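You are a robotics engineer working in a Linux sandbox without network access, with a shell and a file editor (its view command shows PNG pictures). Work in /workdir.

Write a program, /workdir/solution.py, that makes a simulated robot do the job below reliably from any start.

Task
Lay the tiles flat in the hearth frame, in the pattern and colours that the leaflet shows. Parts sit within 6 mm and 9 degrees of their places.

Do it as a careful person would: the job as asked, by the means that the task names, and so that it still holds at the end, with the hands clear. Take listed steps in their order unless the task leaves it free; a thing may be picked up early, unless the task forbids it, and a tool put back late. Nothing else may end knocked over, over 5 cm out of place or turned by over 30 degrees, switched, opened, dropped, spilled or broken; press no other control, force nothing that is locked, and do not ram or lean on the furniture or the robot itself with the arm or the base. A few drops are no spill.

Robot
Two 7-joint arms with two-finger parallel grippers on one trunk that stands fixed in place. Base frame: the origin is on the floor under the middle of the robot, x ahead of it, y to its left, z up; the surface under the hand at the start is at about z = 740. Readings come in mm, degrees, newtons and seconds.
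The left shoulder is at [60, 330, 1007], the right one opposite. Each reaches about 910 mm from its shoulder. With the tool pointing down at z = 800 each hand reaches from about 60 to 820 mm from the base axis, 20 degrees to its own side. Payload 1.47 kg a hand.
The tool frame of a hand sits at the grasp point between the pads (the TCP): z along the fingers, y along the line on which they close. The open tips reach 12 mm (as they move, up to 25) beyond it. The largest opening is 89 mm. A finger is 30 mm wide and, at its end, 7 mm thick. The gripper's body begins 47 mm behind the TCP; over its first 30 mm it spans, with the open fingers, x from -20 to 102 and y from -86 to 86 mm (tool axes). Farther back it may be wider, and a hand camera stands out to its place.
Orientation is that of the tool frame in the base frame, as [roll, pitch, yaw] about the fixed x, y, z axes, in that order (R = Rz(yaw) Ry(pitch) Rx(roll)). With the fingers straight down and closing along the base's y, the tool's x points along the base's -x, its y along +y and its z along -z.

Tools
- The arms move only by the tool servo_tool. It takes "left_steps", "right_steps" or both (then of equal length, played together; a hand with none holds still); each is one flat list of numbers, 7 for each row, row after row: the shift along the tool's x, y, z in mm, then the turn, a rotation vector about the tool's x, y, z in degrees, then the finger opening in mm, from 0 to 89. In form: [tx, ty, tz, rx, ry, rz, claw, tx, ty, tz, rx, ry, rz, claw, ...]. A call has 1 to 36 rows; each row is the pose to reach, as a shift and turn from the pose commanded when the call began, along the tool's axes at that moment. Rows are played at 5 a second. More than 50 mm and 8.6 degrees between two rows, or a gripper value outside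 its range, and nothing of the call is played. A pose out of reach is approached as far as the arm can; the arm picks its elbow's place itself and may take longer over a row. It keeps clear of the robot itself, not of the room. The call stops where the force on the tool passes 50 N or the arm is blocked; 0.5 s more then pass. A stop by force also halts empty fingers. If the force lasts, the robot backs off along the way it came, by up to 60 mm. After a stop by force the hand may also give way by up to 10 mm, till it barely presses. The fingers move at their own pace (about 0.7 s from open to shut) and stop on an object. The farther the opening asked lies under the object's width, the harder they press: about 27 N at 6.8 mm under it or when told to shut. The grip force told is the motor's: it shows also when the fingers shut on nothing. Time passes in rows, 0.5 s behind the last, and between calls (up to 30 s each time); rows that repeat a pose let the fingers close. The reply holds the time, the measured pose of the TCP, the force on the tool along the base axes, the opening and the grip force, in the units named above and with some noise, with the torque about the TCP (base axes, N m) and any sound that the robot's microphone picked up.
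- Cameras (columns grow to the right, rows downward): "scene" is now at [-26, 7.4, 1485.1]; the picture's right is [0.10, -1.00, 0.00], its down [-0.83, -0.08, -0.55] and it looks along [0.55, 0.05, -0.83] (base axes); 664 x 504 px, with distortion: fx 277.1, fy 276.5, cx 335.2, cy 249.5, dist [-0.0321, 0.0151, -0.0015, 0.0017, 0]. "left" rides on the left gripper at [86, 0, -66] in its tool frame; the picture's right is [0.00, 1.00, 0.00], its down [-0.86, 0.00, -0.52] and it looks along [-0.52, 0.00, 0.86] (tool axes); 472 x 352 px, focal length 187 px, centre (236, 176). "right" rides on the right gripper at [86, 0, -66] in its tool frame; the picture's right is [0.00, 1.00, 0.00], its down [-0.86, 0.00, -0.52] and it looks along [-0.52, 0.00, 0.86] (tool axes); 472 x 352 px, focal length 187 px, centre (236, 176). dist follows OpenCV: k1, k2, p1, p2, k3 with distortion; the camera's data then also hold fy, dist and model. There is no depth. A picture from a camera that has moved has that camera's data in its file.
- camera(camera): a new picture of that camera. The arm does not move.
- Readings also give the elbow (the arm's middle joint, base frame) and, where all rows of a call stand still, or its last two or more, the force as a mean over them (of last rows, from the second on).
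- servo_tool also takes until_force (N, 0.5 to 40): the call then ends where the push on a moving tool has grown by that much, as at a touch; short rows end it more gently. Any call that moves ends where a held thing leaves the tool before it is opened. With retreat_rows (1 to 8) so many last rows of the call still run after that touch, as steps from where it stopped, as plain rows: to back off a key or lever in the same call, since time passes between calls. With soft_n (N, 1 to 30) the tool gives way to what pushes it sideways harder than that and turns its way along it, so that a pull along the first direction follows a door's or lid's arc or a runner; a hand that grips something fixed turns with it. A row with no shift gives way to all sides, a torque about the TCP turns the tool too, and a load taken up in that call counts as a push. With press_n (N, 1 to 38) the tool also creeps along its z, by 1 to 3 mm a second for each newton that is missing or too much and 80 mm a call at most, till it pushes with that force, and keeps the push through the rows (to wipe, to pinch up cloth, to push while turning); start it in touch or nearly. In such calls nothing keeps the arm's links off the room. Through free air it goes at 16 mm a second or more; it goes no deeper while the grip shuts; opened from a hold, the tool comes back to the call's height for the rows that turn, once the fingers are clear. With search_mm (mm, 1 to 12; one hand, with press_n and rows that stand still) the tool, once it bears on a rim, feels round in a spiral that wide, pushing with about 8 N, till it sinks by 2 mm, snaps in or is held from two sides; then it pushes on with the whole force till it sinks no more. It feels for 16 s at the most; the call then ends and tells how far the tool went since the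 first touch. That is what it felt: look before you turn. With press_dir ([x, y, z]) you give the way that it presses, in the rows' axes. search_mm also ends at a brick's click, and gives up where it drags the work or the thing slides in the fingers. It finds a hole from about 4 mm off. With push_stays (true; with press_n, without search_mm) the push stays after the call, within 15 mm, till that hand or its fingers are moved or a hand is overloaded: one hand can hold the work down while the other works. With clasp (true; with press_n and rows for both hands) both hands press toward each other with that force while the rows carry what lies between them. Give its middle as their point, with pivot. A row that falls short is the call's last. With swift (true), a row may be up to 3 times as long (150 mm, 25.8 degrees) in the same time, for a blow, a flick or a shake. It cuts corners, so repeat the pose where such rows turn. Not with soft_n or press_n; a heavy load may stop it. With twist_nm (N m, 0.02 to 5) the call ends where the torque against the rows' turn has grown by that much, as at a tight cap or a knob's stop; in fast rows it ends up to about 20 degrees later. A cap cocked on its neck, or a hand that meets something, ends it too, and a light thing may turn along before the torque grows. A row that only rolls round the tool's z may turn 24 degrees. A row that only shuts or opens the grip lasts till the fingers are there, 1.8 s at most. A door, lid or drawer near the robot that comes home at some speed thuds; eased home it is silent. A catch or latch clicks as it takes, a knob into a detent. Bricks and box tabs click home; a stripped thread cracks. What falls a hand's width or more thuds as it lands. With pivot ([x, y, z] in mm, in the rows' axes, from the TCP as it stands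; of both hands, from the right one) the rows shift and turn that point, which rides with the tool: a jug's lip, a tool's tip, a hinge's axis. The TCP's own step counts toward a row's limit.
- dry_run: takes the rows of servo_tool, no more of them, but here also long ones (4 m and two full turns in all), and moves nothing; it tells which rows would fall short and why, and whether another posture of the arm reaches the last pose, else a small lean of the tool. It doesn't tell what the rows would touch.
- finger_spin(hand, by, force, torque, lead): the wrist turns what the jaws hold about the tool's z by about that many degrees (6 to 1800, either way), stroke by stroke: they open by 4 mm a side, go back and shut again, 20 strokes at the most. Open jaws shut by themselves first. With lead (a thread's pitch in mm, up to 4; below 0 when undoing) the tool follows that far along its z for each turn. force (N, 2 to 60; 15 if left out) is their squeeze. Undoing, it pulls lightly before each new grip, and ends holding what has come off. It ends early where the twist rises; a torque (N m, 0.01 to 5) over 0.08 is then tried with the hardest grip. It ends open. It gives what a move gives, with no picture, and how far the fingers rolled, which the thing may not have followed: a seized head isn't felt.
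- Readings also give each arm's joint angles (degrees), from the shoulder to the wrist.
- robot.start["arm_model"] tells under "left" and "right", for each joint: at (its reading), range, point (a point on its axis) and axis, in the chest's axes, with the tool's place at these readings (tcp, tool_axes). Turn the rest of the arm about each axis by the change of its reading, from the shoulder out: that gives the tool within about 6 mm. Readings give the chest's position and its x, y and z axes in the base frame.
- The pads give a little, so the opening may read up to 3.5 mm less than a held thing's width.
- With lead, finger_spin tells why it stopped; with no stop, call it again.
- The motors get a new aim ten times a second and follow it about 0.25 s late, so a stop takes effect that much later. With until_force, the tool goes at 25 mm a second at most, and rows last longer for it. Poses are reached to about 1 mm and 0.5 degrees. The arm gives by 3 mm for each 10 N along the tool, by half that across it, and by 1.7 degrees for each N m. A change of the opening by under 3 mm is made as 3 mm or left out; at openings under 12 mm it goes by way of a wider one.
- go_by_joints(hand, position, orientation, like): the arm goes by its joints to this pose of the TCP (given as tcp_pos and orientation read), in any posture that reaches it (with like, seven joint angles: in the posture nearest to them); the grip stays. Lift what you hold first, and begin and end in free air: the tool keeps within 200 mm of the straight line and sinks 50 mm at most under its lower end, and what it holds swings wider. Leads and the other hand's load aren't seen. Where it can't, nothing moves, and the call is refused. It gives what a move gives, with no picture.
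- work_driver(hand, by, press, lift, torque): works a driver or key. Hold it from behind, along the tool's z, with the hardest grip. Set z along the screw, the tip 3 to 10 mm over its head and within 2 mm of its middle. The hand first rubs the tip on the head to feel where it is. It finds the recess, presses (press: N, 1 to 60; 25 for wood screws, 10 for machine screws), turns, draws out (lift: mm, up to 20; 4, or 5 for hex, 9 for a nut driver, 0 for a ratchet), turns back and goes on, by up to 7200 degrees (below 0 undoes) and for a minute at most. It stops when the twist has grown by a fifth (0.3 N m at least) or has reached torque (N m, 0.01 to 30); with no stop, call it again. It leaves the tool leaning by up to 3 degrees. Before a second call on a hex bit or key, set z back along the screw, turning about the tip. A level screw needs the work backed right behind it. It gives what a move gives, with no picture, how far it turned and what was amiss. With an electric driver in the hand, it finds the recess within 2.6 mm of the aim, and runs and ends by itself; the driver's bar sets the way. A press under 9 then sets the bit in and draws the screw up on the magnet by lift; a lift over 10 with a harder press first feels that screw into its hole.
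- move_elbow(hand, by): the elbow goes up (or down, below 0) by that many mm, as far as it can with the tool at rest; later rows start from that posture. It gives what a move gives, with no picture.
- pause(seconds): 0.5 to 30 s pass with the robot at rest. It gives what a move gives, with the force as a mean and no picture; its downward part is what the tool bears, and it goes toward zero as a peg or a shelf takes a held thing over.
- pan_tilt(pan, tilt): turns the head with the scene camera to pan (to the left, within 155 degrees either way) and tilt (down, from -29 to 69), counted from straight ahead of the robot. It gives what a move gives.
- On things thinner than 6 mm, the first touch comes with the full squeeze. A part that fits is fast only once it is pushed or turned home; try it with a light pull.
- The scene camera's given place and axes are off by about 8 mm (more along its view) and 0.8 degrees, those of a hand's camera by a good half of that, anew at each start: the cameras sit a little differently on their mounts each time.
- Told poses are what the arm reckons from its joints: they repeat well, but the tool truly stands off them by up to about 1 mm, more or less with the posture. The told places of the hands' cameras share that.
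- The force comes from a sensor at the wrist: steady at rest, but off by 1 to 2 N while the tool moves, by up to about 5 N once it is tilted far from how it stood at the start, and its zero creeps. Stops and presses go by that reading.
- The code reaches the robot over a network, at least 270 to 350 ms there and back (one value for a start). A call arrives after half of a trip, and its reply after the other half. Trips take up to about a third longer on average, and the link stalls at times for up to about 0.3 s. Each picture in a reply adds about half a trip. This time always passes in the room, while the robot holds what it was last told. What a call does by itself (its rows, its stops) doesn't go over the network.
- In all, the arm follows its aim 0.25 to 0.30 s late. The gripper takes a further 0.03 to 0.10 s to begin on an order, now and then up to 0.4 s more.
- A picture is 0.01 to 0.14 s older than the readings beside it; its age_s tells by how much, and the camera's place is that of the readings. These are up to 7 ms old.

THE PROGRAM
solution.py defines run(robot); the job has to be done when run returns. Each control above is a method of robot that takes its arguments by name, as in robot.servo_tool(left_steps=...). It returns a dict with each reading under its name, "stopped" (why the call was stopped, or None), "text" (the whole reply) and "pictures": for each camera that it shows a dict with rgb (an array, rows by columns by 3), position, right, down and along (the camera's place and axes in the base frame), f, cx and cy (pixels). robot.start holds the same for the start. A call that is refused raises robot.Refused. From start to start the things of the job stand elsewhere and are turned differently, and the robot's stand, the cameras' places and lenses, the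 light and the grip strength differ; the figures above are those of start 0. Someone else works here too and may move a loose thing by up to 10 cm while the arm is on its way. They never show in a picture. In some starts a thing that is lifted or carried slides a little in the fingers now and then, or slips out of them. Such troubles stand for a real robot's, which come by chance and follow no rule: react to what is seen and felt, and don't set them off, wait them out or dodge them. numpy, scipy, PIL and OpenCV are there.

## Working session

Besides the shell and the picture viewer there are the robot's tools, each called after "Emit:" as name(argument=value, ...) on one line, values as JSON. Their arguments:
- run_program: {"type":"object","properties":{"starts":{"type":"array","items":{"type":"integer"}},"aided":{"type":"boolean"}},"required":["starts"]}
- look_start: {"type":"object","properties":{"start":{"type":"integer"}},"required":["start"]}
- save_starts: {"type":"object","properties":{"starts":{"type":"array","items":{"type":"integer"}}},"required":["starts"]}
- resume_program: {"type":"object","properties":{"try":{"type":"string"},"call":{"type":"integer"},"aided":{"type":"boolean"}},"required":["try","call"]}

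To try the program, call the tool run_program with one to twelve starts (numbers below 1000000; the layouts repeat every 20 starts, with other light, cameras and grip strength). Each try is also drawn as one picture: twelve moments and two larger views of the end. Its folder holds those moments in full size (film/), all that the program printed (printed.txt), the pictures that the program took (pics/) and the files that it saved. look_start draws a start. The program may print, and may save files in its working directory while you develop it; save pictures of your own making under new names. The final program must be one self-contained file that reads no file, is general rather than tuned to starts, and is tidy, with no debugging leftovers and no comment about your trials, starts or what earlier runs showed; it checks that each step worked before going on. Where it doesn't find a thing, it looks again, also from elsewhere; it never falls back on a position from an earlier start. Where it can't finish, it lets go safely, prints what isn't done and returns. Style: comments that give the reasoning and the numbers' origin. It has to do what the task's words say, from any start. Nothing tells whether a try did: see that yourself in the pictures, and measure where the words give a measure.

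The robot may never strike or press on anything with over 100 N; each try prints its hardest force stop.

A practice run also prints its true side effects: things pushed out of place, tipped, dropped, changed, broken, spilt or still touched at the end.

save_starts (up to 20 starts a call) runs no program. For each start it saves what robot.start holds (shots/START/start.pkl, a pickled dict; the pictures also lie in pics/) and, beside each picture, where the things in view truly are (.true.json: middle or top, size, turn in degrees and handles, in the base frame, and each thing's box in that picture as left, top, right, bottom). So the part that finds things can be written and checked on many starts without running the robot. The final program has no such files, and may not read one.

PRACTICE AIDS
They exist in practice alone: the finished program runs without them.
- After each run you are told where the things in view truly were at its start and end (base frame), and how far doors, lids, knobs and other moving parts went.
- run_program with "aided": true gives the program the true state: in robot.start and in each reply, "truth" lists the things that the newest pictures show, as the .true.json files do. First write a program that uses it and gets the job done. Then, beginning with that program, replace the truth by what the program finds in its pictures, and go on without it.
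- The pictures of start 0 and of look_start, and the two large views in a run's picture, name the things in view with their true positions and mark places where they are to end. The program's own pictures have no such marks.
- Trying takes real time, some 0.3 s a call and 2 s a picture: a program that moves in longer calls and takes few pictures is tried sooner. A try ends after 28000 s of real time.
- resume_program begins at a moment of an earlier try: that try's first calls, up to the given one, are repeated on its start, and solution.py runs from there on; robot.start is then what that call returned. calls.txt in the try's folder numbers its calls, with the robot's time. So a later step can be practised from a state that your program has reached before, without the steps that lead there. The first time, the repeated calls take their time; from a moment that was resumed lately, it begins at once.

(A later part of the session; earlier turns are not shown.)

```bash
cd /workdir && cat parts/1_geometry.py parts/2_vision.py | head -c 29000
```

```text
"""Lays the hearth mosaic in the leaflet's order: squares, oblongs, triangles, centre.

The head camera finds the frame and reads the centre's colour off the leaflet. Each hand then
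feels the frame's floor and calibrates its camera on the rim. From there on one loop runs: look,
choose the next thing to do, do it, check it. Whatever goes amiss ends in a fresh survey.

Lengths are in mm, angles in degrees, forces in N; places are in the base frame.
"""
from collections import namedtuple
from contextlib import suppress
from functools import cached_property, lru_cache
from itertools import product

import cv2
import numpy as np
from scipy import ndimage
from scipy.optimize import least_squares
from scipy.spatial.transform import Rotation

# Measures of the kit. Heights follow from the table at 740: a 12 mm board, the frame's 13 mm
# slab on it, and 6 mm rails on that. Each hand zeroes its own height on the frame's floor.
TABLE, BOARD, FLOOR, RIM = 740, 752, 765, 771
INNER, OUTER = 82, 98    # half widths of the frame, inside and outside its rails
THICK = 13               # of every tile
CHAMFER = 1.5            # on the tiles' edges, as measured in close views

# The joints have no room for a finger (7 mm), so the tips stay over the rim or the neighbours,
# and a tile falls the last few mm. Held by its top 9 mm it is secure, and yet reaches 3 mm
# into its gap when let go. A tile on the frame's floor leaves 5.5 mm over the rim to take.
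GRIP_DEPTH, LEAST_DEPTH = 9, 5.5
UP = np.array([0., 0., 1.])
RANDOM = np.random.default_rng(0)


class Mishap(Exception):
    """A step did not work out; the scene has to be surveyed anew."""


# ---------------------------------------------------------------------------------- geometry

def wrap(angle, period=360):
    return (angle + period / 2) % period - period / 2


def heading(angle):
    """The level unit vector at this angle from x."""
    return np.array([np.cos(np.radians(angle)), np.sin(np.radians(angle)), 0])


def bearing(vector):
    return float(np.degrees(np.arctan2(vector[1], vector[0])))


def apart(a, b):
    """Distance as seen from above."""
    return np.linalg.norm(np.asarray(a)[..., :2] - np.asarray(b)[..., :2], axis=-1)


def at_height(p, z):
    return np.array([p[0], p[1], z], float)


def turn(vector):
    return Rotation.from_rotvec(vector, degrees=True).as_matrix()


def tilt_of(axis):
    """The level rotation vector that takes the vertical to this axis."""
    hinge = np.cross(UP, axis)
    return hinge / max(np.linalg.norm(hinge), 1e-9) * np.degrees(np.arccos(np.clip(axis[2], -1, 1)))


def lattice(xs, ys, z=0):
    x, y = np.meshgrid(xs, ys, indexing='ij')
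    return np.stack([x, y, np.full(x.shape, z)], -1).astype(float)


def ramp(x, zero, one):
    return np.clip((x - zero) / (one - zero), 0, 1)


def rectangle(length, width):
    return np.array([(1, -1), (1, 1), (-1, 1), (-1, -1)]) * [length / 2, width / 2]


def creases(outline, low, high, spacing):
    """A prism's edges in short pieces: for each its middle, its extent, and the normals of the
    two faces that meet in it, as long as the face is wide. A clockwise outline gives a hollow."""
    corners = np.array([at_height(corner, low) for corner in outline])
    sides = np.roll(corners, -1, 0) - corners
    rise = (high - low) * UP
    normals, lid = np.cross(sides / np.linalg.norm(sides, axis=1)[:, None], rise), 20 * UP
    pieces = []
    for corner, side, normal, before in zip(corners, sides, normals, np.roll(normals, 1, 0)):
        for start, edge, face in ((corner + rise, side, lid), (corner, side, -lid), (corner, rise, before)):
            count = round(np.linalg.norm(edge) / spacing)
            pieces += [(start + edge * (k + .5) / count, edge / count, normal, face) for k in range(count)]
    return np.array(pieces)


class Shape:
    """A tile's prism. Its origin is midway between the two sides that the fingers take (±y)."""

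    def __init__(self, name, outline, period):
        self.name, self.period = name, period    # it looks the same after a turn by period
        self.outline = np.array(outline, float)
        self.edges = np.roll(self.outline, -1, 0) - self.outline
        self.normals = self.edges[:, ::-1] * [1, -1] / np.linalg.norm(self.edges, axis=1)[:, None]
        self.corners = np.array([[*c, z] for z in (THICK / 2, -THICK / 2) for c in self.outline])
        self.creases = creases(self.outline, (CHAMFER - THICK) / 2, (THICK - CHAMFER) / 2, 3.5)
        self.width = np.ptp(self.outline[:, 1])
        self.radius = np.linalg.norm(self.outline, axis=1).max()

    def outside(self, points):
        """How far points lie outside the outline; below 0 inside."""
        return (points[..., :2] @ self.normals.T - (self.normals * self.outline).sum(1)).max(-1)

    @lru_cache(None)
    def surface(self, spacing):
        """Points spread over all faces, each with its outward normal times its share of area."""
        def cells(length):
            count = max(2, round(length / spacing))
            return (np.arange(count) + .5) / count, length / count

        low, size = self.outline.min(0), np.ptp(self.outline, axis=0)
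        (xs, dx), (ys, dy), (zs, dz) = cells(size[0]), cells(size[1]), cells(THICK)
        face = lattice(low[0] + xs * size[0], low[1] + ys * size[1]).reshape(-1, 3)
        share = ramp(self.outside(face), dy / 2, -dy / 2)
        face, area = face[share > 0], share[share > 0, None] * dx * dy
        points = [face + UP * THICK / 2, face - UP * THICK / 2]
        areas = [area * UP, -area * UP]
        for start, edge, normal in zip(self.outline, self.edges, self.normals):
            steps, ds = cells(np.linalg.norm(edge))
            points.append([[*start + s * edge, (z - .5) * THICK] for s in steps for z in zs])
            areas.append([[*normal * ds * dz, 0]] * len(points[-1]))
        return np.vstack(points), np.vstack(areas)


SHAPES = {
    'black': Shape('square', rectangle(39, 39), 90),
    'red': Shape('oblong', rectangle(80, 39), 180),
    'cream': Shape('triangle', [(27, -13.7), (0, 13.7), (-27, -13.7)], 360),
    'blue': Shape('blue centre', rectangle(56, 56), 90),
    'green': Shape('green centre', rectangle(56, 56), 90),
}
COUNT = {'red': 4, 'cream': 4, 'blue': 1, 'green': 1, 'black': 4}

# A place of the pattern in the frame's axes: where the leaflet has it, and where it is aimed at.
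Slot = namedtuple('Slot', 'colour place aim yaw')


def pattern(centre_colour):
    """The leaflet's pattern in the order of its steps: joints of 2 mm, and 1 mm along the rails.

    All but the centre are aimed a little outward. That is far inside the 6 mm allowed, and
    leaves the oblongs 2.5 mm of play to either side and the centre 3 mm.
    """
    def slot(colour, angle, distance, outward, yaw):
        way = heading(angle)
        return Slot(colour, tuple(way * distance), tuple(way * (distance + outward)), yaw)

    corners, sides, root = range(45, 360, 90), range(0, 360, 90), np.sqrt(2)
    return ([slot('black', a, 61.5 * root, .5 * root, 0) for a in corners]
            + [slot('red', a, 61.5, .5, a - 90) for a in sides]
            + [slot('cream', a, 43.7, 1, a - 90) for a in corners]
            + [slot(centre_colour, 0, 0, 0, 45)])


class Body:
    """Something rigid at the place p, with the axes R."""

    def __init__(self, p, R):
        self.p, self.R = np.array(p, float), R

    @property
    def yaw(self):
        return bearing(self.R[:, 0])

    def to_base(self, points):
        return np.asarray(points) @ self.R.T + self.p

    def to_local(self, points):
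        return (np.asarray(points) - self.p) @ self.R


class Tile(Body):
    def __init__(self, colour, p, R, flat=False):
        super().__init__(p, R)
        self.colour, self.shape = colour, SHAPES[colour]
        self.flat = flat        # it lies level, on the board or on the frame's floor
        self.checked = False    # it was seen from close by since anything last happened to it

    @property
    def corners(self):
        return self.to_base(self.shape.corners)

    @property
    def top(self):
        return self.corners[:, 2].max()

    @property
    def tilt(self):
        return tilt_of(self.R[:, 2] if self.R[2, 2] > 0 else -self.R[:, 2])

    @property
    def on_edge(self):
        return np.linalg.norm(self.tilt) > 55

    def skin(self):
        return np.vstack([self.to_base(self.shape.surface(2)[0]), self.corners])


class Frame(Body):
    """The hearth frame; its origin is the middle of its floor."""
    CREASES = np.vstack([
        creases(rectangle(2 * INNER, 2 * INNER)[::-1], 0, RIM - FLOOR, 5),
        creases(rectangle(2 * OUTER, 2 * OUTER), BOARD - FLOOR, RIM - FLOOR, 5)])

    def __init__(self, p, yaw):
        super().__init__(at_height(p, FLOOR), turn(yaw * UP))

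    def ring(self, points):
        """Distance from the middle, as the half width of the square through the points."""
        return abs(self.to_local(points)[..., :2]).max(-1)

    def rails(self):
        rail = lattice([INNER, OUTER], [-OUTER, OUTER], RIM - FLOOR).reshape(-1, 3)
        return [self.to_base(rail @ turn(a * UP).T) for a in range(0, 360, 90)]

    def walls(self):
        """Points along the inside of the rails."""
        wall = lattice([INNER], np.linspace(-INNER, INNER, 83), RIM - FLOOR).reshape(-1, 3)
        return np.vstack([self.to_base(wall @ turn(a * UP).T) for a in range(0, 360, 90)])

    def error(self, tile, place, yaw):
        """How far a tile is from a place given in the frame's axes, in mm and in degrees."""
        return (float(apart(tile.p, self.to_base(place))),
                abs(wrap(tile.yaw - self.yaw - yaw, tile.shape.period)))


# ------------------------------------------------------------------------------------ vision

def tip(gap):
    """How far the finger tips stand beyond the TCP: they swing on 55 mm links, from 12 mm
    when wide open to 25 mm at the most."""
    return np.sqrt(55 ** 2 - (gap / 2 - 9) ** 2) - 29.8


class View:
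    """A picture with the place of its camera."""

    def __init__(self, picture, white=(1, 1, 1), mount=np.zeros(6), offset=0, gap=None):
        self.picture, self.offset, self.gap = picture, offset, gap
        self.rgb = cv2.GaussianBlur(picture['rgb'].astype('f4') / np.float32(white), (0, 0), .9)
        self.f = picture['f']
        self.middle = np.array([picture['cx'], picture['cy']]) - .5    # pixel centres are whole
        self.remount(mount)

    def remount(self, mount):
        """Corrects the told camera by a shift and a turn in its own axes."""
        told = np.array([self.picture[name] for name in ('right', 'down', 'along')])
        self.eye = self.picture['position'] - self.offset + mount[:3] @ told
        self.axes = turn(mount[3:]).T @ told

    def pixels(self, in_camera):
        return in_camera[..., :2] / np.maximum(in_camera[..., 2:], 1) * self.f + self.middle

    def project(self, points):
        return self.pixels((points - self.eye) @ self.axes.T)

    @staticmethod
    def read(image, pixels):
        """The image between its pixels; 0 outside of it."""
        flat = np.float32(pixels).reshape(-1, pixels.shape[-2], 2)
        values = cv2.remap(image, flat, None, cv2.INTER_LINEAR)
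        return values.reshape(pixels.shape[:-1] + image.shape[2:])

    @staticmethod
    def fill(image, pixels, value):
        hull = cv2.convexHull(np.int32(np.clip(pixels, -4000, 4000) * 16))
        return cv2.fillConvexPoly(image, hull, value, shift=4)

    def silhouette(self, points):
        return self.fill(np.zeros(self.rgb.shape[:2], 'u1'), self.project(points), 1)

    @cached_property
    def usable(self):
        """1 where the picture tells something: off the gripper, and within 62 degrees of
        straight down, beyond which gloss bleaches the colours."""
        rows, columns = np.indices(self.rgb.shape[:2])
        rays = np.dstack([(columns - self.middle[0]) / self.f, (rows - self.middle[1]) / self.f,
                          np.ones(rows.shape)])
        usable = np.float32(-rays @ self.axes[:, 2] > .47 * np.linalg.norm(rays, axis=2))
        if self.gap is not None:
            usable[300:] = 0    # the gripper's body
            end, inner = tip(self.gap) + 2, self.gap / 2 - 2
            finger = [(inner, end), (inner + 13, end), (inner, end - 45), (inner + 21, end - 45)]
            link = [(inner - 6, end - 42), (inner + 21, end - 36), (10, -47), (inner + 48, -47)]
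            # The hand camera's place and axes in the tool frame, as given.
            axes = np.array([[0, 1, 0], [-.856, 0, -.517], [-.517, 0, .856]])
            for part, side in product((finger, link), (1, -1)):
                box = np.array([(x, side * y, z) for x in (-19, 19) for y, z in part])
                self.fill(usable, self.pixels((box - [86, 0, -66]) @ axes.T), 0)
        return usable

    @cached_property
    def colours(self):
        """For each material, how much each pixel looks like it, from 0 to 1.

        With the frame's floor as grey, (red - green, green - blue) over the brightness is about
        (0, -.05) on black, (.07, .17) cream, (.26, .27) the board, (.32, .23) the rails,
        (.72, .11) red, (-.27, -.5) blue and (-.42, .31) green. The ramps lie between those.
        """
        level = self.rgb.mean(2) + 4
        a = (self.rgb[..., 0] - self.rgb[..., 1]) / level
        b = (self.rgb[..., 1] - self.rgb[..., 2]) / level
        wood = ramp(a, .1, .22) * ramp(a - b, .4, .2) * ramp(a + b, .8, .7)
        bright = np.log(level / np.median(level[wood * self.usable > .8].tolist() or level))
        grey = ramp(a + b, .36, .12) * ramp(a + b, -.5, -.3) * ramp(abs(a - b), .35, .2)
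        cream = ramp(a, .23, .13) * ramp(b, .04, .13) * ramp(b - a, -.03, .06) * ramp(a, -.1, 0)
        # A black tile's glossy top can be as bright as the floor, but is bluer; its sides are
        # darker than any shadow. This measure is 0 +- .015 on the floor and .09 on such a tile.
        cool = .6 * a - b - .06 * bright - .11 * np.minimum(bright + .5, 0)
        return {'black': grey * ramp(cool, .015, .055), 'cream': cream * ramp(bright, -1.1, -.7),
                'red': ramp(a - b, .12, .48) * (a > .1), 'blue': ramp(-a - b, .15, .55),
                'green': ramp(b - a, .2, .55), 'grey': grey, 'wood': wood}

    @cached_property
    def gradients(self):
        """The colour gradient's products (xx, xy, yy), over its size nearby: so a sharp edge
        counts for more than a soft shadow, however strong. The 0.012 is the grain's."""
        log = np.log(self.rgb + 15)
        x, y = cv2.Sobel(log, -1, 1, 0) / 8, cv2.Sobel(log, -1, 0, 1) / 8
        products = np.dstack([(x * x).mean(2), (x * y).mean(2), (y * y).mean(2)])
        nearby = cv2.GaussianBlur(np.sqrt(products[..., 0] + products[..., 2]), (0, 0), 2.5)
        return products / (nearby[..., None] + .012) ** 2

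    def heights(self, frame, tiles):
        """For each pixel, the height of the known thing that hides all that is lower."""
        heights = np.zeros(self.rgb.shape[:2], 'f4')
        for rail in frame.rails():
            self.fill(heights, self.project(rail), RIM)
        for tile in sorted(tiles, key=lambda t: t.top):
            face = tile.corners[np.argsort(-tile.corners[:, 2])[:len(tile.shape.outline)]]
            self.fill(heights, self.project(face), face[:, 2].min())
        return heights

    def cover(self, evidence, surface, p, R):
        """For each of many poses, the evidence summed over a surface's picture, in steradians."""
        points, areas = (np.float32(part) for part in surface)
        eye = np.float32(np.einsum('kji,kj->ki', R, self.eye - p))    # in the body's axes
        facing = eye @ areas.T - (points * areas).sum(1)
        shown = (facing > 0).any(0)
        if not shown.any():
            return np.zeros(len(p))
        rays = points[shown] - eye[:, None]
        values = self.read(evidence, self.pixels(rays @ np.float32(self.axes @ R).swapaxes(1, 2)))
        visible = R[:, 2] @ points[shown].T + p[:, 2:] > values[..., 1] - 1.5
        angles = np.maximum(facing[:, shown], 0) / np.einsum('kmi,kmi->km', rays, rays) ** 1.5
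        return (angles * visible * values[..., 0]).sum(1)

    def edges(self, pieces, p, R):
        """For each of many poses and each piece of a body's edges: its pixel, its length in the
        picture if it shows, and that length times the picture's sharpness across it."""
        pieces = np.float32(pieces)
        eye = np.float32(np.einsum('kji,kj->ki', R, self.eye - p))    # in the body's axes
        rays, to_camera = pieces[:, 0] - eye[:, None], np.float32(self.axes @ R).swapaxes(1, 2)
        pixels = self.pixels(rays @ to_camera)
        dx, dy = np.moveaxis(self.pixels((rays + pieces[:, 1]) @ to_camera) - pixels, 2, 0)
        xx, xy, yy = np.moveaxis(self.read(self.gradients, pixels), 2, 0)
        # Beside a face that is only a pixel or two wide, an inner edge blurs into the outline.
        widths = np.einsum('kmi,mfi->fkm', rays, -pieces[:, 2:]) * self.f / (rays ** 2).sum(2)
        narrow, wide = np.minimum(*widths), np.maximum(*widths)
        shown = np.where(narrow > 0, ramp(narrow, 1, 3), wide > 0)
        return (pixels, shown * np.hypot(dx, dy),
                shown * np.sqrt(abs(dy * dy * xx - 2 * dx * dy * xy + dx * dx * yy)))


def climb(score, p, R, shift, swing, rounds, axes=np.eye(3)):
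    """Evolves poses toward the best score, by ever smaller random shifts and turns along the
    given axes. Returns the best place, its axes and its score."""
    p, R = np.reshape(p, (-1, 3)), np.reshape(R, (-1, 3, 3))
    scores = score(p, R)
    for size in .78 ** np.arange(rounds):
        best = np.argsort(-scores)[:10]
        parents = np.resize(best, 90)
        steps = RANDOM.normal(0, size, (2, len(parents), 3))
        new_p = p[parents] + (steps[0] * shift) @ axes.T
        new_R = turn((steps[1] * swing) @ axes.T) @ R[parents]
        p, R = np.vstack([p[best], new_p]), np.vstack([R[best], new_R])
        scores = np.r_[scores[best], score(new_p, new_R)]
    best = scores.argmax()
    return p[best], R[best], scores[best]


class Match:
    """Judges poses of one tile in some views: its colour finds it, and its edges pin it down."""

    def __init__(self, colour, views, frame, others):
        self.colour, self.shape, self.views = colour, SHAPES[colour], views
        self.evidence = []    # per view: the votes for the colour, the hiding heights, what counts
        for view in views:
            counted = view.usable.copy()
            for twin in (t for t in others if t.colour == colour):    # explained already
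                counted[cv2.dilate(view.silhouette(twin.corners), None) > 0] = 0
            votes = cv2.GaussianBlur(2 * view.colours[colour] - 1, (0, 0), .8) * counted
            self.evidence.append(np.dstack([votes, view.heights(frame, others), counted]))

    def scorers(self, near):
        """A rough and a fine score for poses around a place. The first is about 1 for a tile
        that shows its colour in all views that have the place; the second adds its edges."""
        ranges = np.array([np.linalg.norm(view.eye - near) for view in self.views])
        shown = np.array([view.read(view.usable, view.project(near[None]))[0] for view in self.views])
        surface = self.shape.surface(2.2 if ranges.min() < 200 else 4)
        whole = abs(surface[1][:, 2]).sum() / 2 * (np.maximum(shown, .2) / ranges ** 2).sum()

        def rough(p, R):
            return sum(view.cover(evidence, surface, p, R)
                       for view, evidence in zip(self.views, self.evidence)) / whole

        return rough, lambda p, R: rough(p, R) + self.sharpness(p, R) / 2

    def sharpness(self, p, R):
        """How sharp the pictures are across the tile's edges: 0.9 to 1.3 where it truly is."""
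        total = length = 0
        heights = R[:, 2] @ self.shape.creases[:, 0].T + p[:, 2:]
        for view, evidence in zip(self.views, self.evidence):
            pixels, lengths, sharp = view.edges(self.shape.creases, p, R)
            _, hiding, counted = np.moveaxis(view.read(evidence, pixels), 2, 0)
            visible = counted * (heights > hiding - 1.5)
            total, length = total + (visible * sharp).sum(1), length + (visible * lengths).sum(1)
        return total / (length + 20)

    def overlap(self, tile):
        """Intersection over union of the tile's picture and its colour within 6 mm of it: the
        lower quartile of the views that show enough of it. Of several, at least two have to."""
        overlaps = []
        for view, evidence in zip(self.views, self.evidence):
            votes, heights, counted = np.moveaxis(evidence, 2, 0)
            inside = view.silhouette(tile.corners)
            margin = max(3, round(6 * view.f / np.linalg.norm(view.eye - tile.p)))
            coloured = (votes > 0) * cv2.dilate(inside, None, iterations=margin)
            shown = inside * counted * ((heights < tile.top - 1.5) | (coloured > 0))
            whole = cv2.contourArea(cv2.convexHull(np.float32(view.project(tile.corners))))
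            if shown.sum() > .25 * whole:
                overlaps.append((shown * coloured).sum() / np.maximum(shown, coloured).sum())
        return np.percentile(overlaps, 25) if len(overlaps) >= min(len(self.views), 2) else 0

    def certainty(self, tile):
        """About 1 for a true tile. A print on the leaflet fits only some of the views, and a
        shadow has no edges."""
        return self.overlap(tile) * self.sharpness(tile.p[None], tile.R[None])[0]

    def heat(self, grid):
        """How much a patch of the colour stands out at each place of a 4 mm grid."""
        layers = []
        for z in (BOARD + 7, FLOOR + 7, FLOOR + 20):
            places = grid + UP * z
            votes = sum(v.read(e, v.project(places))[..., 0] for v, e in zip(self.views, self.evidence))
            seen = sum(v.read(v.usable, v.project(places)) for v in self.views)
            layers.append(np.clip(votes / np.maximum(seen, 1), 0, 1))
        patch = np.max(layers, 0)
        return ndimage.uniform_filter(patch, 4) - .7 * ndimage.uniform_filter(patch, 30)


def find_empty_frame(view, around, extent):
    """The frame, as an even grey square with warm wood on all four sides, or None."""
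    warmth = np.log((view.rgb[..., 0] + 4) / (view.rgb[..., 2] + 4))
    image = np.dstack([warmth, view.usable])
    floor = lattice(*[np.linspace(-72, 72, 7)] * 2).reshape(-1, 3)
    side = lattice([93, 112], np.linspace(-70, 70, 6)).reshape(-1, 3)
    points = np.vstack([floor] + [side @ turn(a * UP).T for a in range(0, 360, 90)])

    def score(p, R):
        values = view.read(image, view.project(points @ R.swapaxes(1, 2) + p[:, None]))
        inside = values[:, :len(floor), 0]
        sides = values[:, len(floor):, 0].reshape(len(p), 4, -1).mean(2)
        unseen = 1 - values[..., 1].mean(1)
        return sides.min(1) - inside.mean(1) - inside.std(1) - unseen / 2

    steps = np.arange(-extent, extent + 1, 12)
    places = (lattice(steps, steps, FLOOR) + at_height(around, 0)).reshape(-1, 3)
    p, R, best = max((climb(score, places, np.tile(turn(yaw * UP), (len(places), 1, 1)),
                            [6, 6, 0], [0, 0, 4], 8) for yaw in range(-45, 45, 15)),
                     key=lambda found: found[2])
    # Wood is warmer than the floor by about 0.55 in this measure.
    return Frame(p, wrap(bearing(R[:, 0]), 90)) if best > .25 else None


def floor_colour(view, frame):
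    """The colour cast of a camera: what it makes of the empty frame's grey floor."""
    pixels = view.project(frame.to_base(lattice(*[np.linspace(-55, 55, 12)] * 2)))
    colour = np.median(view.read(view.rgb, pixels)[view.read(view.usable, pixels) > .9], 0)
    return colour / colour.mean()


def centre_votes(view):
    """Counts blue and green pixels with red on all four sides: only the leaflet shows that."""
    red = np.uint8(view.colours['red'] > .5)
    ringed = np.ones(red.shape, bool)
    for size, anchor in (((5, 30), (0, 2)), ((5, 30), (29, 2)), ((30, 5), (2, 0)), ((30, 5), (2, 29))):
        ringed &= cv2.dilate(red, np.ones(size, 'u1'), anchor=anchor) > 0
    return np.array([(view.colours[colour][ringed] > .6).sum() for colour in ('blue', 'green')])


def rim_edges(view, clear, points, along, outward, reach):
    """Looks for the rim's inner edge across each of the points, within reach (mm).

    Returns which were found, the pixels where, and the edge's normals in the picture.
    """
    pixels = view.project(points)
    tangent = view.project(points + along) - pixels
    tangent /= np.linalg.norm(tangent, axis=1)[:, None] + 1e-9
    normal = tangent[:, ::-1] * [1, -1]
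    scale = ((view.project(points + outward) - pixels) * normal).sum(1)
    normal *= np.sign(scale)[:, None]
    span = 2 + reach * view.f / (view.eye[2] - RIM)
    across = np.arange(-span, span, .25)
    strip = (pixels[:, None, None] + normal[:, None, None] * across[:, None, None]
             + tangent[:, None, None] * np.arange(-3, 4)[:, None])
    profile = view.read(view.rgb, strip).mean(2)
    step = (profile[:, 4:] - profile[:, :-4]) / (profile.mean(1, keepdims=True) + 1)
    strength = step[..., 0] - step[..., 2]    # from the grey floor to the warm rail
    if reach < 3:    # where the rail shows its dark inner wall, the edge is that wall's top
        wall_shown = ((view.eye - points) * outward).sum(1) < 0
        strength[wall_shown] = step[wall_shown].mean(2)
    peak = strength.argmax(1)
    edge = pixels + normal * across[2 + peak, None]
    found = (peak > 0) & (peak < strength.shape[1] - 1) & (strength.max(1) > .03)
    return found & (view.read(clear, edge) > .99), edge, normal


def fit_mount(views, frame):
    """Fits a hand camera's mount and the empty frame to the rim's inner edge. Returns both, and
    each view's misses in pixels."""
    along = np.repeat([heading(a + 90) for a in range(0, 360, 90)], 16, 0)
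    outward = np.cross(along, UP)
    rim = outward * INNER + along * np.tile(np.linspace(-72, 72, 16), 4)[:, None]
    rim[:, 2] = RIM - FLOOR
    clear = [cv2.erode(view.usable, None, iterations=7, borderValue=0) for view in views]

    def arrange(x):
        for view, stray in zip(views, x[9:].reshape(-1, 3)):
            view.remount(x[3:9])
            view.eye += stray
        return Frame(x, x[2])

    def misses(x):
        points = arrange(x).to_base(rim)
        return [((view.project(points) - edge) * normal).sum(1)[found]
                for view, (found, edge, normal) in zip(views, edges)]

    # The mount is told to about 5 mm and 0.5 degrees, and each posture strays by up to 1 mm.
    leeway = np.r_[100, 100, 100, 20, 20, 20, 2, 2, 2, np.ones(3 * len(views))]
    x = start = np.r_[frame.p[:2], frame.yaw, np.zeros(len(leeway) - 3)]
    for reach in (14, 7, 3.5, 2, 1.5):
        frame = arrange(x)
        edges = [rim_edges(view, mask, frame.to_base(rim), along @ frame.R.T, outward @ frame.R.T, reach)
                 for view, mask in zip(views, clear)]
        x = least_squares(lambda x: np.r_[np.arcsinh(np.concatenate(misses(x)) * 2) / 2,
                                          (x - start) / leeway], x).x
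    return x[3:9], arrange(x), misses(x)


def fit_hearth(views, frame, laid, spread, hiding):
    """Fits the frame and the tiles on its floor to the views as one rigid thing, within spread
    (mm) of where it was; by its edges too if that is little. Returns the frame and how well its
    colours fit there, from -1 to 1."""
    steps = np.arange(-OUTER + 1.5, OUTER, 3)
    points = lattice(steps, steps).reshape(-1, 3)
    for tile in laid:    # near a tile the floor and the rail are hidden, shaded or tinted
        points = points[tile.shape.outside(tile.to_local(frame.to_base(points))) > 20]
    ring = abs(points).max(1)
    floor, rails = points[(ring < INNER - 6) & (ring > 45)], points[ring > INNER] + UP * (RIM - FLOOR)
    parts = [('grey', floor, np.tile(9 * UP, (len(floor), 1))),
             ('wood', rails, np.tile(9 * UP, (len(rails), 1)))]
    pieces = [frame.CREASES]
    for tile in laid:
        skin, areas = tile.shape.surface(3)
        parts.append((tile.colour, frame.to_local(tile.to_base(skin)), areas @ tile.R.T @ frame.R))
        pieces.append(tile.shape.creases @ tile.R.T @ frame.R)
        pieces[-1][:, 0] += frame.to_local(tile.p)

    pieces = np.vstack(pieces)
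    outlines, samples = [], []    # what is in plain view: pieces of edge, and coloured points
    for view in views:
        heights, counted = view.heights(frame, laid), view.usable.copy()
        for tile in hiding:
            counted[cv2.dilate(view.silhouette(tile.corners), None, iterations=3) > 0] = 0
        blocked = np.where(cv2.erode(counted, None, iterations=3, borderValue=0), heights, 1e4)

        def plain(points):
            places = frame.to_base(points)
            hidden_below = view.read(blocked + 1, view.project(places))    # 0 outs
```

```bash
cd /workdir && cat parts/1_geometry.py parts/2_vision.py | tail -c +28900; cat parts/3_arm.py
```

```text
e.to_base(points)
            hidden_below = view.read(blocked + 1, view.project(places))    # 0 outside the picture
            return (hidden_below > 0) & (places[:, 2] > hidden_below - 2.5)

        if (shown := plain(pieces[:, 0])).any():
            outlines.append((view, pieces[shown]))
        for colour, points, areas in (part for part in parts if len(part[1])):
            rays = frame.to_local(view.eye) - points
            angles = (rays * areas).sum(1) / np.linalg.norm(rays, axis=1) ** 3
            if (shown := plain(points) & (angles > 0)).any():
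                votes = cv2.GaussianBlur(2 * view.colours[colour] - 1, (0, 0), 1.2)
                samples.append((view, np.dstack([votes * counted, counted]), points[shown], angles[shown]))

    def fit(p, R):
        votes, seen = sum(np.einsum('kmi,m->ik', view.read(image, view.project(
            points @ R.swapaxes(1, 2) + p[:, None])), angles) for view, image, points, angles in samples)
        return votes / (seen + .02)

    def sharpness(p, R):
        length, total = sum(np.sum(view.edges(shown, p, R)[1:], 2) for view, shown in outlines)
        return total / (length + 20)

    def score(p, R):    # among poses that fit alike, the one nearest to the old wins
        edges = 2 * sharpness(p, R) if spread < 20 else 0
        return fit(p, R) + edges - .04 * (apart(p, frame.p) / spread) ** 2

    count = 100 if spread < 20 else 1000
    seeds = RANDOM.uniform(-1, 1, (2, count, 3)) * np.linspace(0, 1, count)[:, None] ** .5
    p, R, _ = climb(score, frame.p + seeds[0] * [spread, spread, 0],
                    turn(seeds[1] * UP * spread / 4) @ frame.R,
                    [min(spread / 4, 8)] * 2 + [0], [0, 0, min(spread / 6, 5)], 13)
    return Frame(p, bearing(R[:, 0])), fit(p[None], R[None])[0]


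class Board:
    """Where the board is open from above. Beyond it stand the leaflet and other tall things."""
    CELL = 4

    def __init__(self, views, frame):
        steps = np.arange(-400, 401, self.CELL)
        self.grid = lattice(steps, steps) + at_height(frame.p, 0)
        places = self.grid + UP * BOARD
        wood = sum(v.read(v.colours['wood'] * v.usable, v.project(places)) for v in views)
        seen = sum(v.read(v.usable, v.project(places)) for v in views)
        bare = ndimage.binary_opening(wood > .6 * np.maximum(seen, 1), iterations=2)
        parts, _ = ndimage.label(bare | (frame.ring(places) < OUTER + 15))
        board = np.uint8(parts == parts[len(steps) // 2, len(steps) // 2])
        # Tiles leave gaps in the wood that are narrower than 130 mm; the leaflet is wider.
        board = cv2.morphologyEx(np.pad(board, 20), cv2.MORPH_CLOSE, np.ones((33, 33), 'u1'))[20:-20, 20:-20]
        distance = ndimage.distance_transform_edt
        self.distance = (distance(1 - board) - distance(board)) * self.CELL

    def beyond(self, points):
        """How far points lie off the board; below 0 on it."""
        cells = (np.asarray(points)[..., :2] - self.grid[0, 0, :2]) / self.CELL
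        values = ndimage.map_coordinates(self.distance, cells.reshape(-1, 2).T, order=1, mode='nearest')
        return values.reshape(cells.shape[:-1])

    def headroom(self, points):
        """How far points are over all that stands round the board. The leaflet rises from its
        edge at 53 degrees, to 240 mm; the other things stand farther back."""
        return points[..., 2] - BOARD - np.clip(1.3 * self.beyond(points) + 15, 0, 255)


# -------------------------------------------------------------------------------------- arms

LEVEL = np.zeros(3)    # no tilt: the fingers point straight down
TRAVEL = 850           # TCP height between places: the hand's body is then over all around


def tool_axes(yaw, tilt=LEVEL):
    """Fingers down, the camera's side toward yaw; then tilted by a level rotation vector."""
    return turn(tilt) @ turn(yaw * UP) @ np.diag([1., -1., -1.])


def hand_outline(gap):
    """The hand's outermost points in the tool frame: six on camera and knuckles, two on the
    wrist, and last four on the finger tips."""
    half = [(102, 25, -47), (20, gap / 2 + 42, -47), (-20, gap / 2 + 42, -47), (-45, 25, -90),
            (15, gap / 2 + 10, tip(gap)), (-15, gap / 2 + 10, tip(gap))]
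    return np.array([(x, side * y, z) for x, y, z in half for side in (1, -1)])


class Arm(Body):
    """One arm; p and R are its TCP as last measured, shifted so that both hands agree."""
    # From the arm model: the wrist joint lies 247 mm behind the TCP and 76 mm nearer to the
    # shoulder, and the two links span 649 mm, of which 25 are left as they near full stretch.
    HAND, WRIST_OFFSET, SPAN = 247, 76, 624
    NEAR = 205          # with the wrist any closer to the shoulder, the folded arm meets itself
    ROLL_LIMIT = 168    # the last joint turns by 175 degrees either way

    def __init__(self, robot, side):
        self.robot, self.side = robot, side
        self.sign = 1 if side == 'left' else -1
        self.shoulder = np.array([60, 330 * self.sign, 1007.])
        self.offset, self.mount, self.white = np.zeros(3), np.zeros(6), np.ones(3)
        self.opening, self.holding, self.board = 89, None, None
        self.read(robot.start)

    def read(self, reply):
        def value(name):
            return reply[f'{self.side}_{name}']

        self.p = np.array(value('tcp_pos')) - self.offset
        self.R = Rotation.from_euler('xyz', value('orientation'), degrees=True).as_matrix()
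        self.gap, self.tilt = value('finger_gap'), tilt_of(-self.R[:, 2])
        self.joints = value('joint angles')
        # The yaw is counted on through full turns, by the last joint, so no path runs it out.
        by_joint = self.azimuth(self.p) + self.sign * self.joints[6]
        self.roll = by_joint + wrap(bearing((turn(-self.tilt) @ self.R)[:, 0]) - by_joint)

    @property
    def contorted(self):
        """The elbow has drifted sideways: the third and fifth joints are 0 with it on top."""
        return max(abs(self.joints[2]), abs(self.joints[4])) > 60

    def shift_origin(self, by):
        self.offset = self.offset + by
        self.p = self.p - by

    def azimuth(self, p):
        return bearing(np.asarray(p) - self.shoulder)

    def twist(self, p, yaw):
        """About how far the last joint is turned with the hand at this place and yaw."""
        return wrap(yaw - self.azimuth(p))

    def spare_reach(self, p, tilt=LEVEL):
        """By how much a pose is neither too far nor too near."""
        wrist = p + turn(tilt) @ UP * self.HAND
        out, up = apart(wrist, self.shoulder), wrist[2] - self.shoulder[2]
        return min(self.SPAN - np.hypot(out - self.WRIST_OFFSET, up), out - self.NEAR)

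    def to_ease(self, p):
        """The level way to the middle of the arm's reach, 450 mm from the shoulder."""
        return heading(self.azimuth(p)) * (450 - apart(p, self.shoulder))

    def in_reach(self, p, tilt=LEVEL):
        """The place, drawn into reach as far as needed."""
        for place in np.linspace(p, p + self.to_ease(p), 100):
            if self.spare_reach(place, tilt) >= 0:
                break
        return place

    def lean_for(self, p):
        """The lean of the tool that brings a place in reach, 18 degrees at most."""
        lacking = np.clip(-self.spare_reach(p), 0, 70)
        return heading(bearing(self.to_ease(p)) + 90) * np.degrees(np.arcsin(lacking / self.HAND)) * 1.1

    def pose(self, p, yaw=None, tilt=None):
        twist = self.twist(p, self.roll if yaw is None else yaw)
        roll = self.azimuth(p) + np.clip(twist, -self.ROLL_LIMIT, self.ROLL_LIMIT)
        return np.r_[p, roll, self.tilt if tilt is None else tilt]

    def follow(self, poses, gap=None, step=35, hold=1, **guard):
        """Goes straight from pose to pose. Tells whether a guard ended the move at a touch."""
        self.opening = self.opening if gap is None else min(gap, 89)
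        way = [np.r_[self.p, self.roll, self.tilt]]
        for goal in poses:
            change = goal - way[-1]
            count = max(np.linalg.norm(change[:3]) / step, np.linalg.norm(change[3:]) / 8, 1)
            way += list(np.linspace(way[-1], goal, int(np.ceil(count)) + 1)[1:])
        way += [way[-1]] * hold    # the arm follows a quarter second late
        for first in range(0, len(way) - 1, 36):
            origin, *rest = [Body(q[:3], tool_axes(q[3], q[4:])) for q in way[first:first + 37]]
            rows = [[*origin.to_local(row.p),
                     *Rotation.from_matrix(origin.R.T @ row.R).as_rotvec(degrees=True),
                     self.opening] for row in rest]
            reply = self.robot.servo_tool(**{f'{self.side}_steps': np.ravel(rows).tolist()}, **guard)
            self.read(reply)
            stop = reply['stopped'] or ''
            if self.holding and ('left the tool' in stop or self.gap < 8):
                self.holding = None
                raise Mishap('the tile slipped out of the fingers')
            if 'as much as was asked' in stop:
                return True
            if stop:
                raise Mishap(f'the {self.side} arm {stop}')
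        if np.linalg.norm(self.p - way[-1][:3]) > 12 and 'press_n' not in guard:
            raise Mishap(f'the {self.side} arm fell short of {way[-1][:3].round()}')
        return False

    def move(self, p, yaw=None, tilt=None, **options):
        return self.follow([self.pose(p, yaw, tilt)], **options)

    def settle(self, p, yaw, tilt=LEVEL, **options):
        """Moves until the measured pose is within 0.7 mm and 0.6 degrees of the goal."""
        goal = self.pose(p, yaw, tilt)
        for _ in range(3):
            self.follow([goal], hold=2, **options)
            if np.linalg.norm(self.p - goal[:3]) < .7 and abs(self.roll - goal[3]) < .6:
                return
        if np.linalg.norm(self.p - goal[:3]) > 2 or abs(self.roll - goal[3]) > 2:
            raise Mishap(f'the {self.side} arm does not get to {goal[:4].round()}')

    def safe_height(self, poses):
        """The TCP's height that keeps the open hand off the board's surroundings in these poses."""
        if self.board is None:    # until the board is mapped the hand stays over the frame
            return 0
        return max(q[2] - self.board.headroom(
            Body(q[:3], tool_axes(q[3], q[4:])).to_base(hand_outline(89))).min() for q in poses)

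    def travel(self, p, yaw, tilt=LEVEL, height=0, **options):
        """Up, across and down, so that nothing is swept on the way."""
        way = [self.pose(p, yaw, tilt)]
        height = max(height, self.p[2], p[2], self.safe_height(np.linspace(self.pose(self.p), way[0], 25)))
        if height > p[2] + 3:
            way.insert(0, self.pose(self.in_reach(at_height(p, height), tilt), yaw, tilt))
        if height > self.p[2] + 3:
            way.insert(0, self.pose(self.in_reach(at_height(self.p, height), self.tilt)))
        self.follow(way, **options)

    def feel(self, p, force=3):
        """Goes toward a place at 10 mm a second, till it touches. Tells whether it did."""
        return self.move(p, step=2, until_force=force)

    def set_fingers(self, gap):
        self.move(self.p, gap=gap, hold=2)

    def rise(self, height):
        """Straight up. With a joint at its end, each call gains only some 10 mm."""
        for _ in range(15):
            if self.p[2] < height - 15:
                with suppress(Mishap):
                    self.move(self.in_reach(at_height(self.p, height), self.tilt))

    def park(self):
        """Out to its own side, clear of the other arm and of the head camera's view. Going by
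        the joints also undoes any odd posture that the elbow has drifted into."""
        self.rise(960)
        place = np.array([270., 560 * self.sign, 1020])
        yaw = self.azimuth(place) - 90 * self.sign
        try:
            self.read(self.robot.go_by_joints(hand=self.side, position=place.tolist(),
                                              orientation=[180, 0, yaw],
                                              like=[-45, -30, 0, 130, 0, 70, -90]))
        except self.robot.Refused:
            self.travel(place, yaw)

    def snap(self):
        picture = self.robot.camera(camera=self.side)['pictures'][self.side]
        return View(picture, self.white, self.mount, self.offset, self.gap)

    def look(self, eye, yaw, lean=0):
        """A picture from about this place of the camera. Without lean it shows from 12 degrees
        behind straight down to 38 ahead, and on between the fingers; lean turns it back."""
        tilt = -lean * heading(yaw + 90)
        p = eye - tool_axes(yaw, tilt) @ [86, 0, -66]
        for _ in range(3):
            p[2] = max(p[2], self.safe_height([self.pose(p, yaw, tilt)]))
            p = self.in_reach(p, tilt)
        self.travel(p, yaw, tilt, height=TRAVEL * (apart(p, self.p) > 120), gap=89, hold=2)
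        return self.snap()
```

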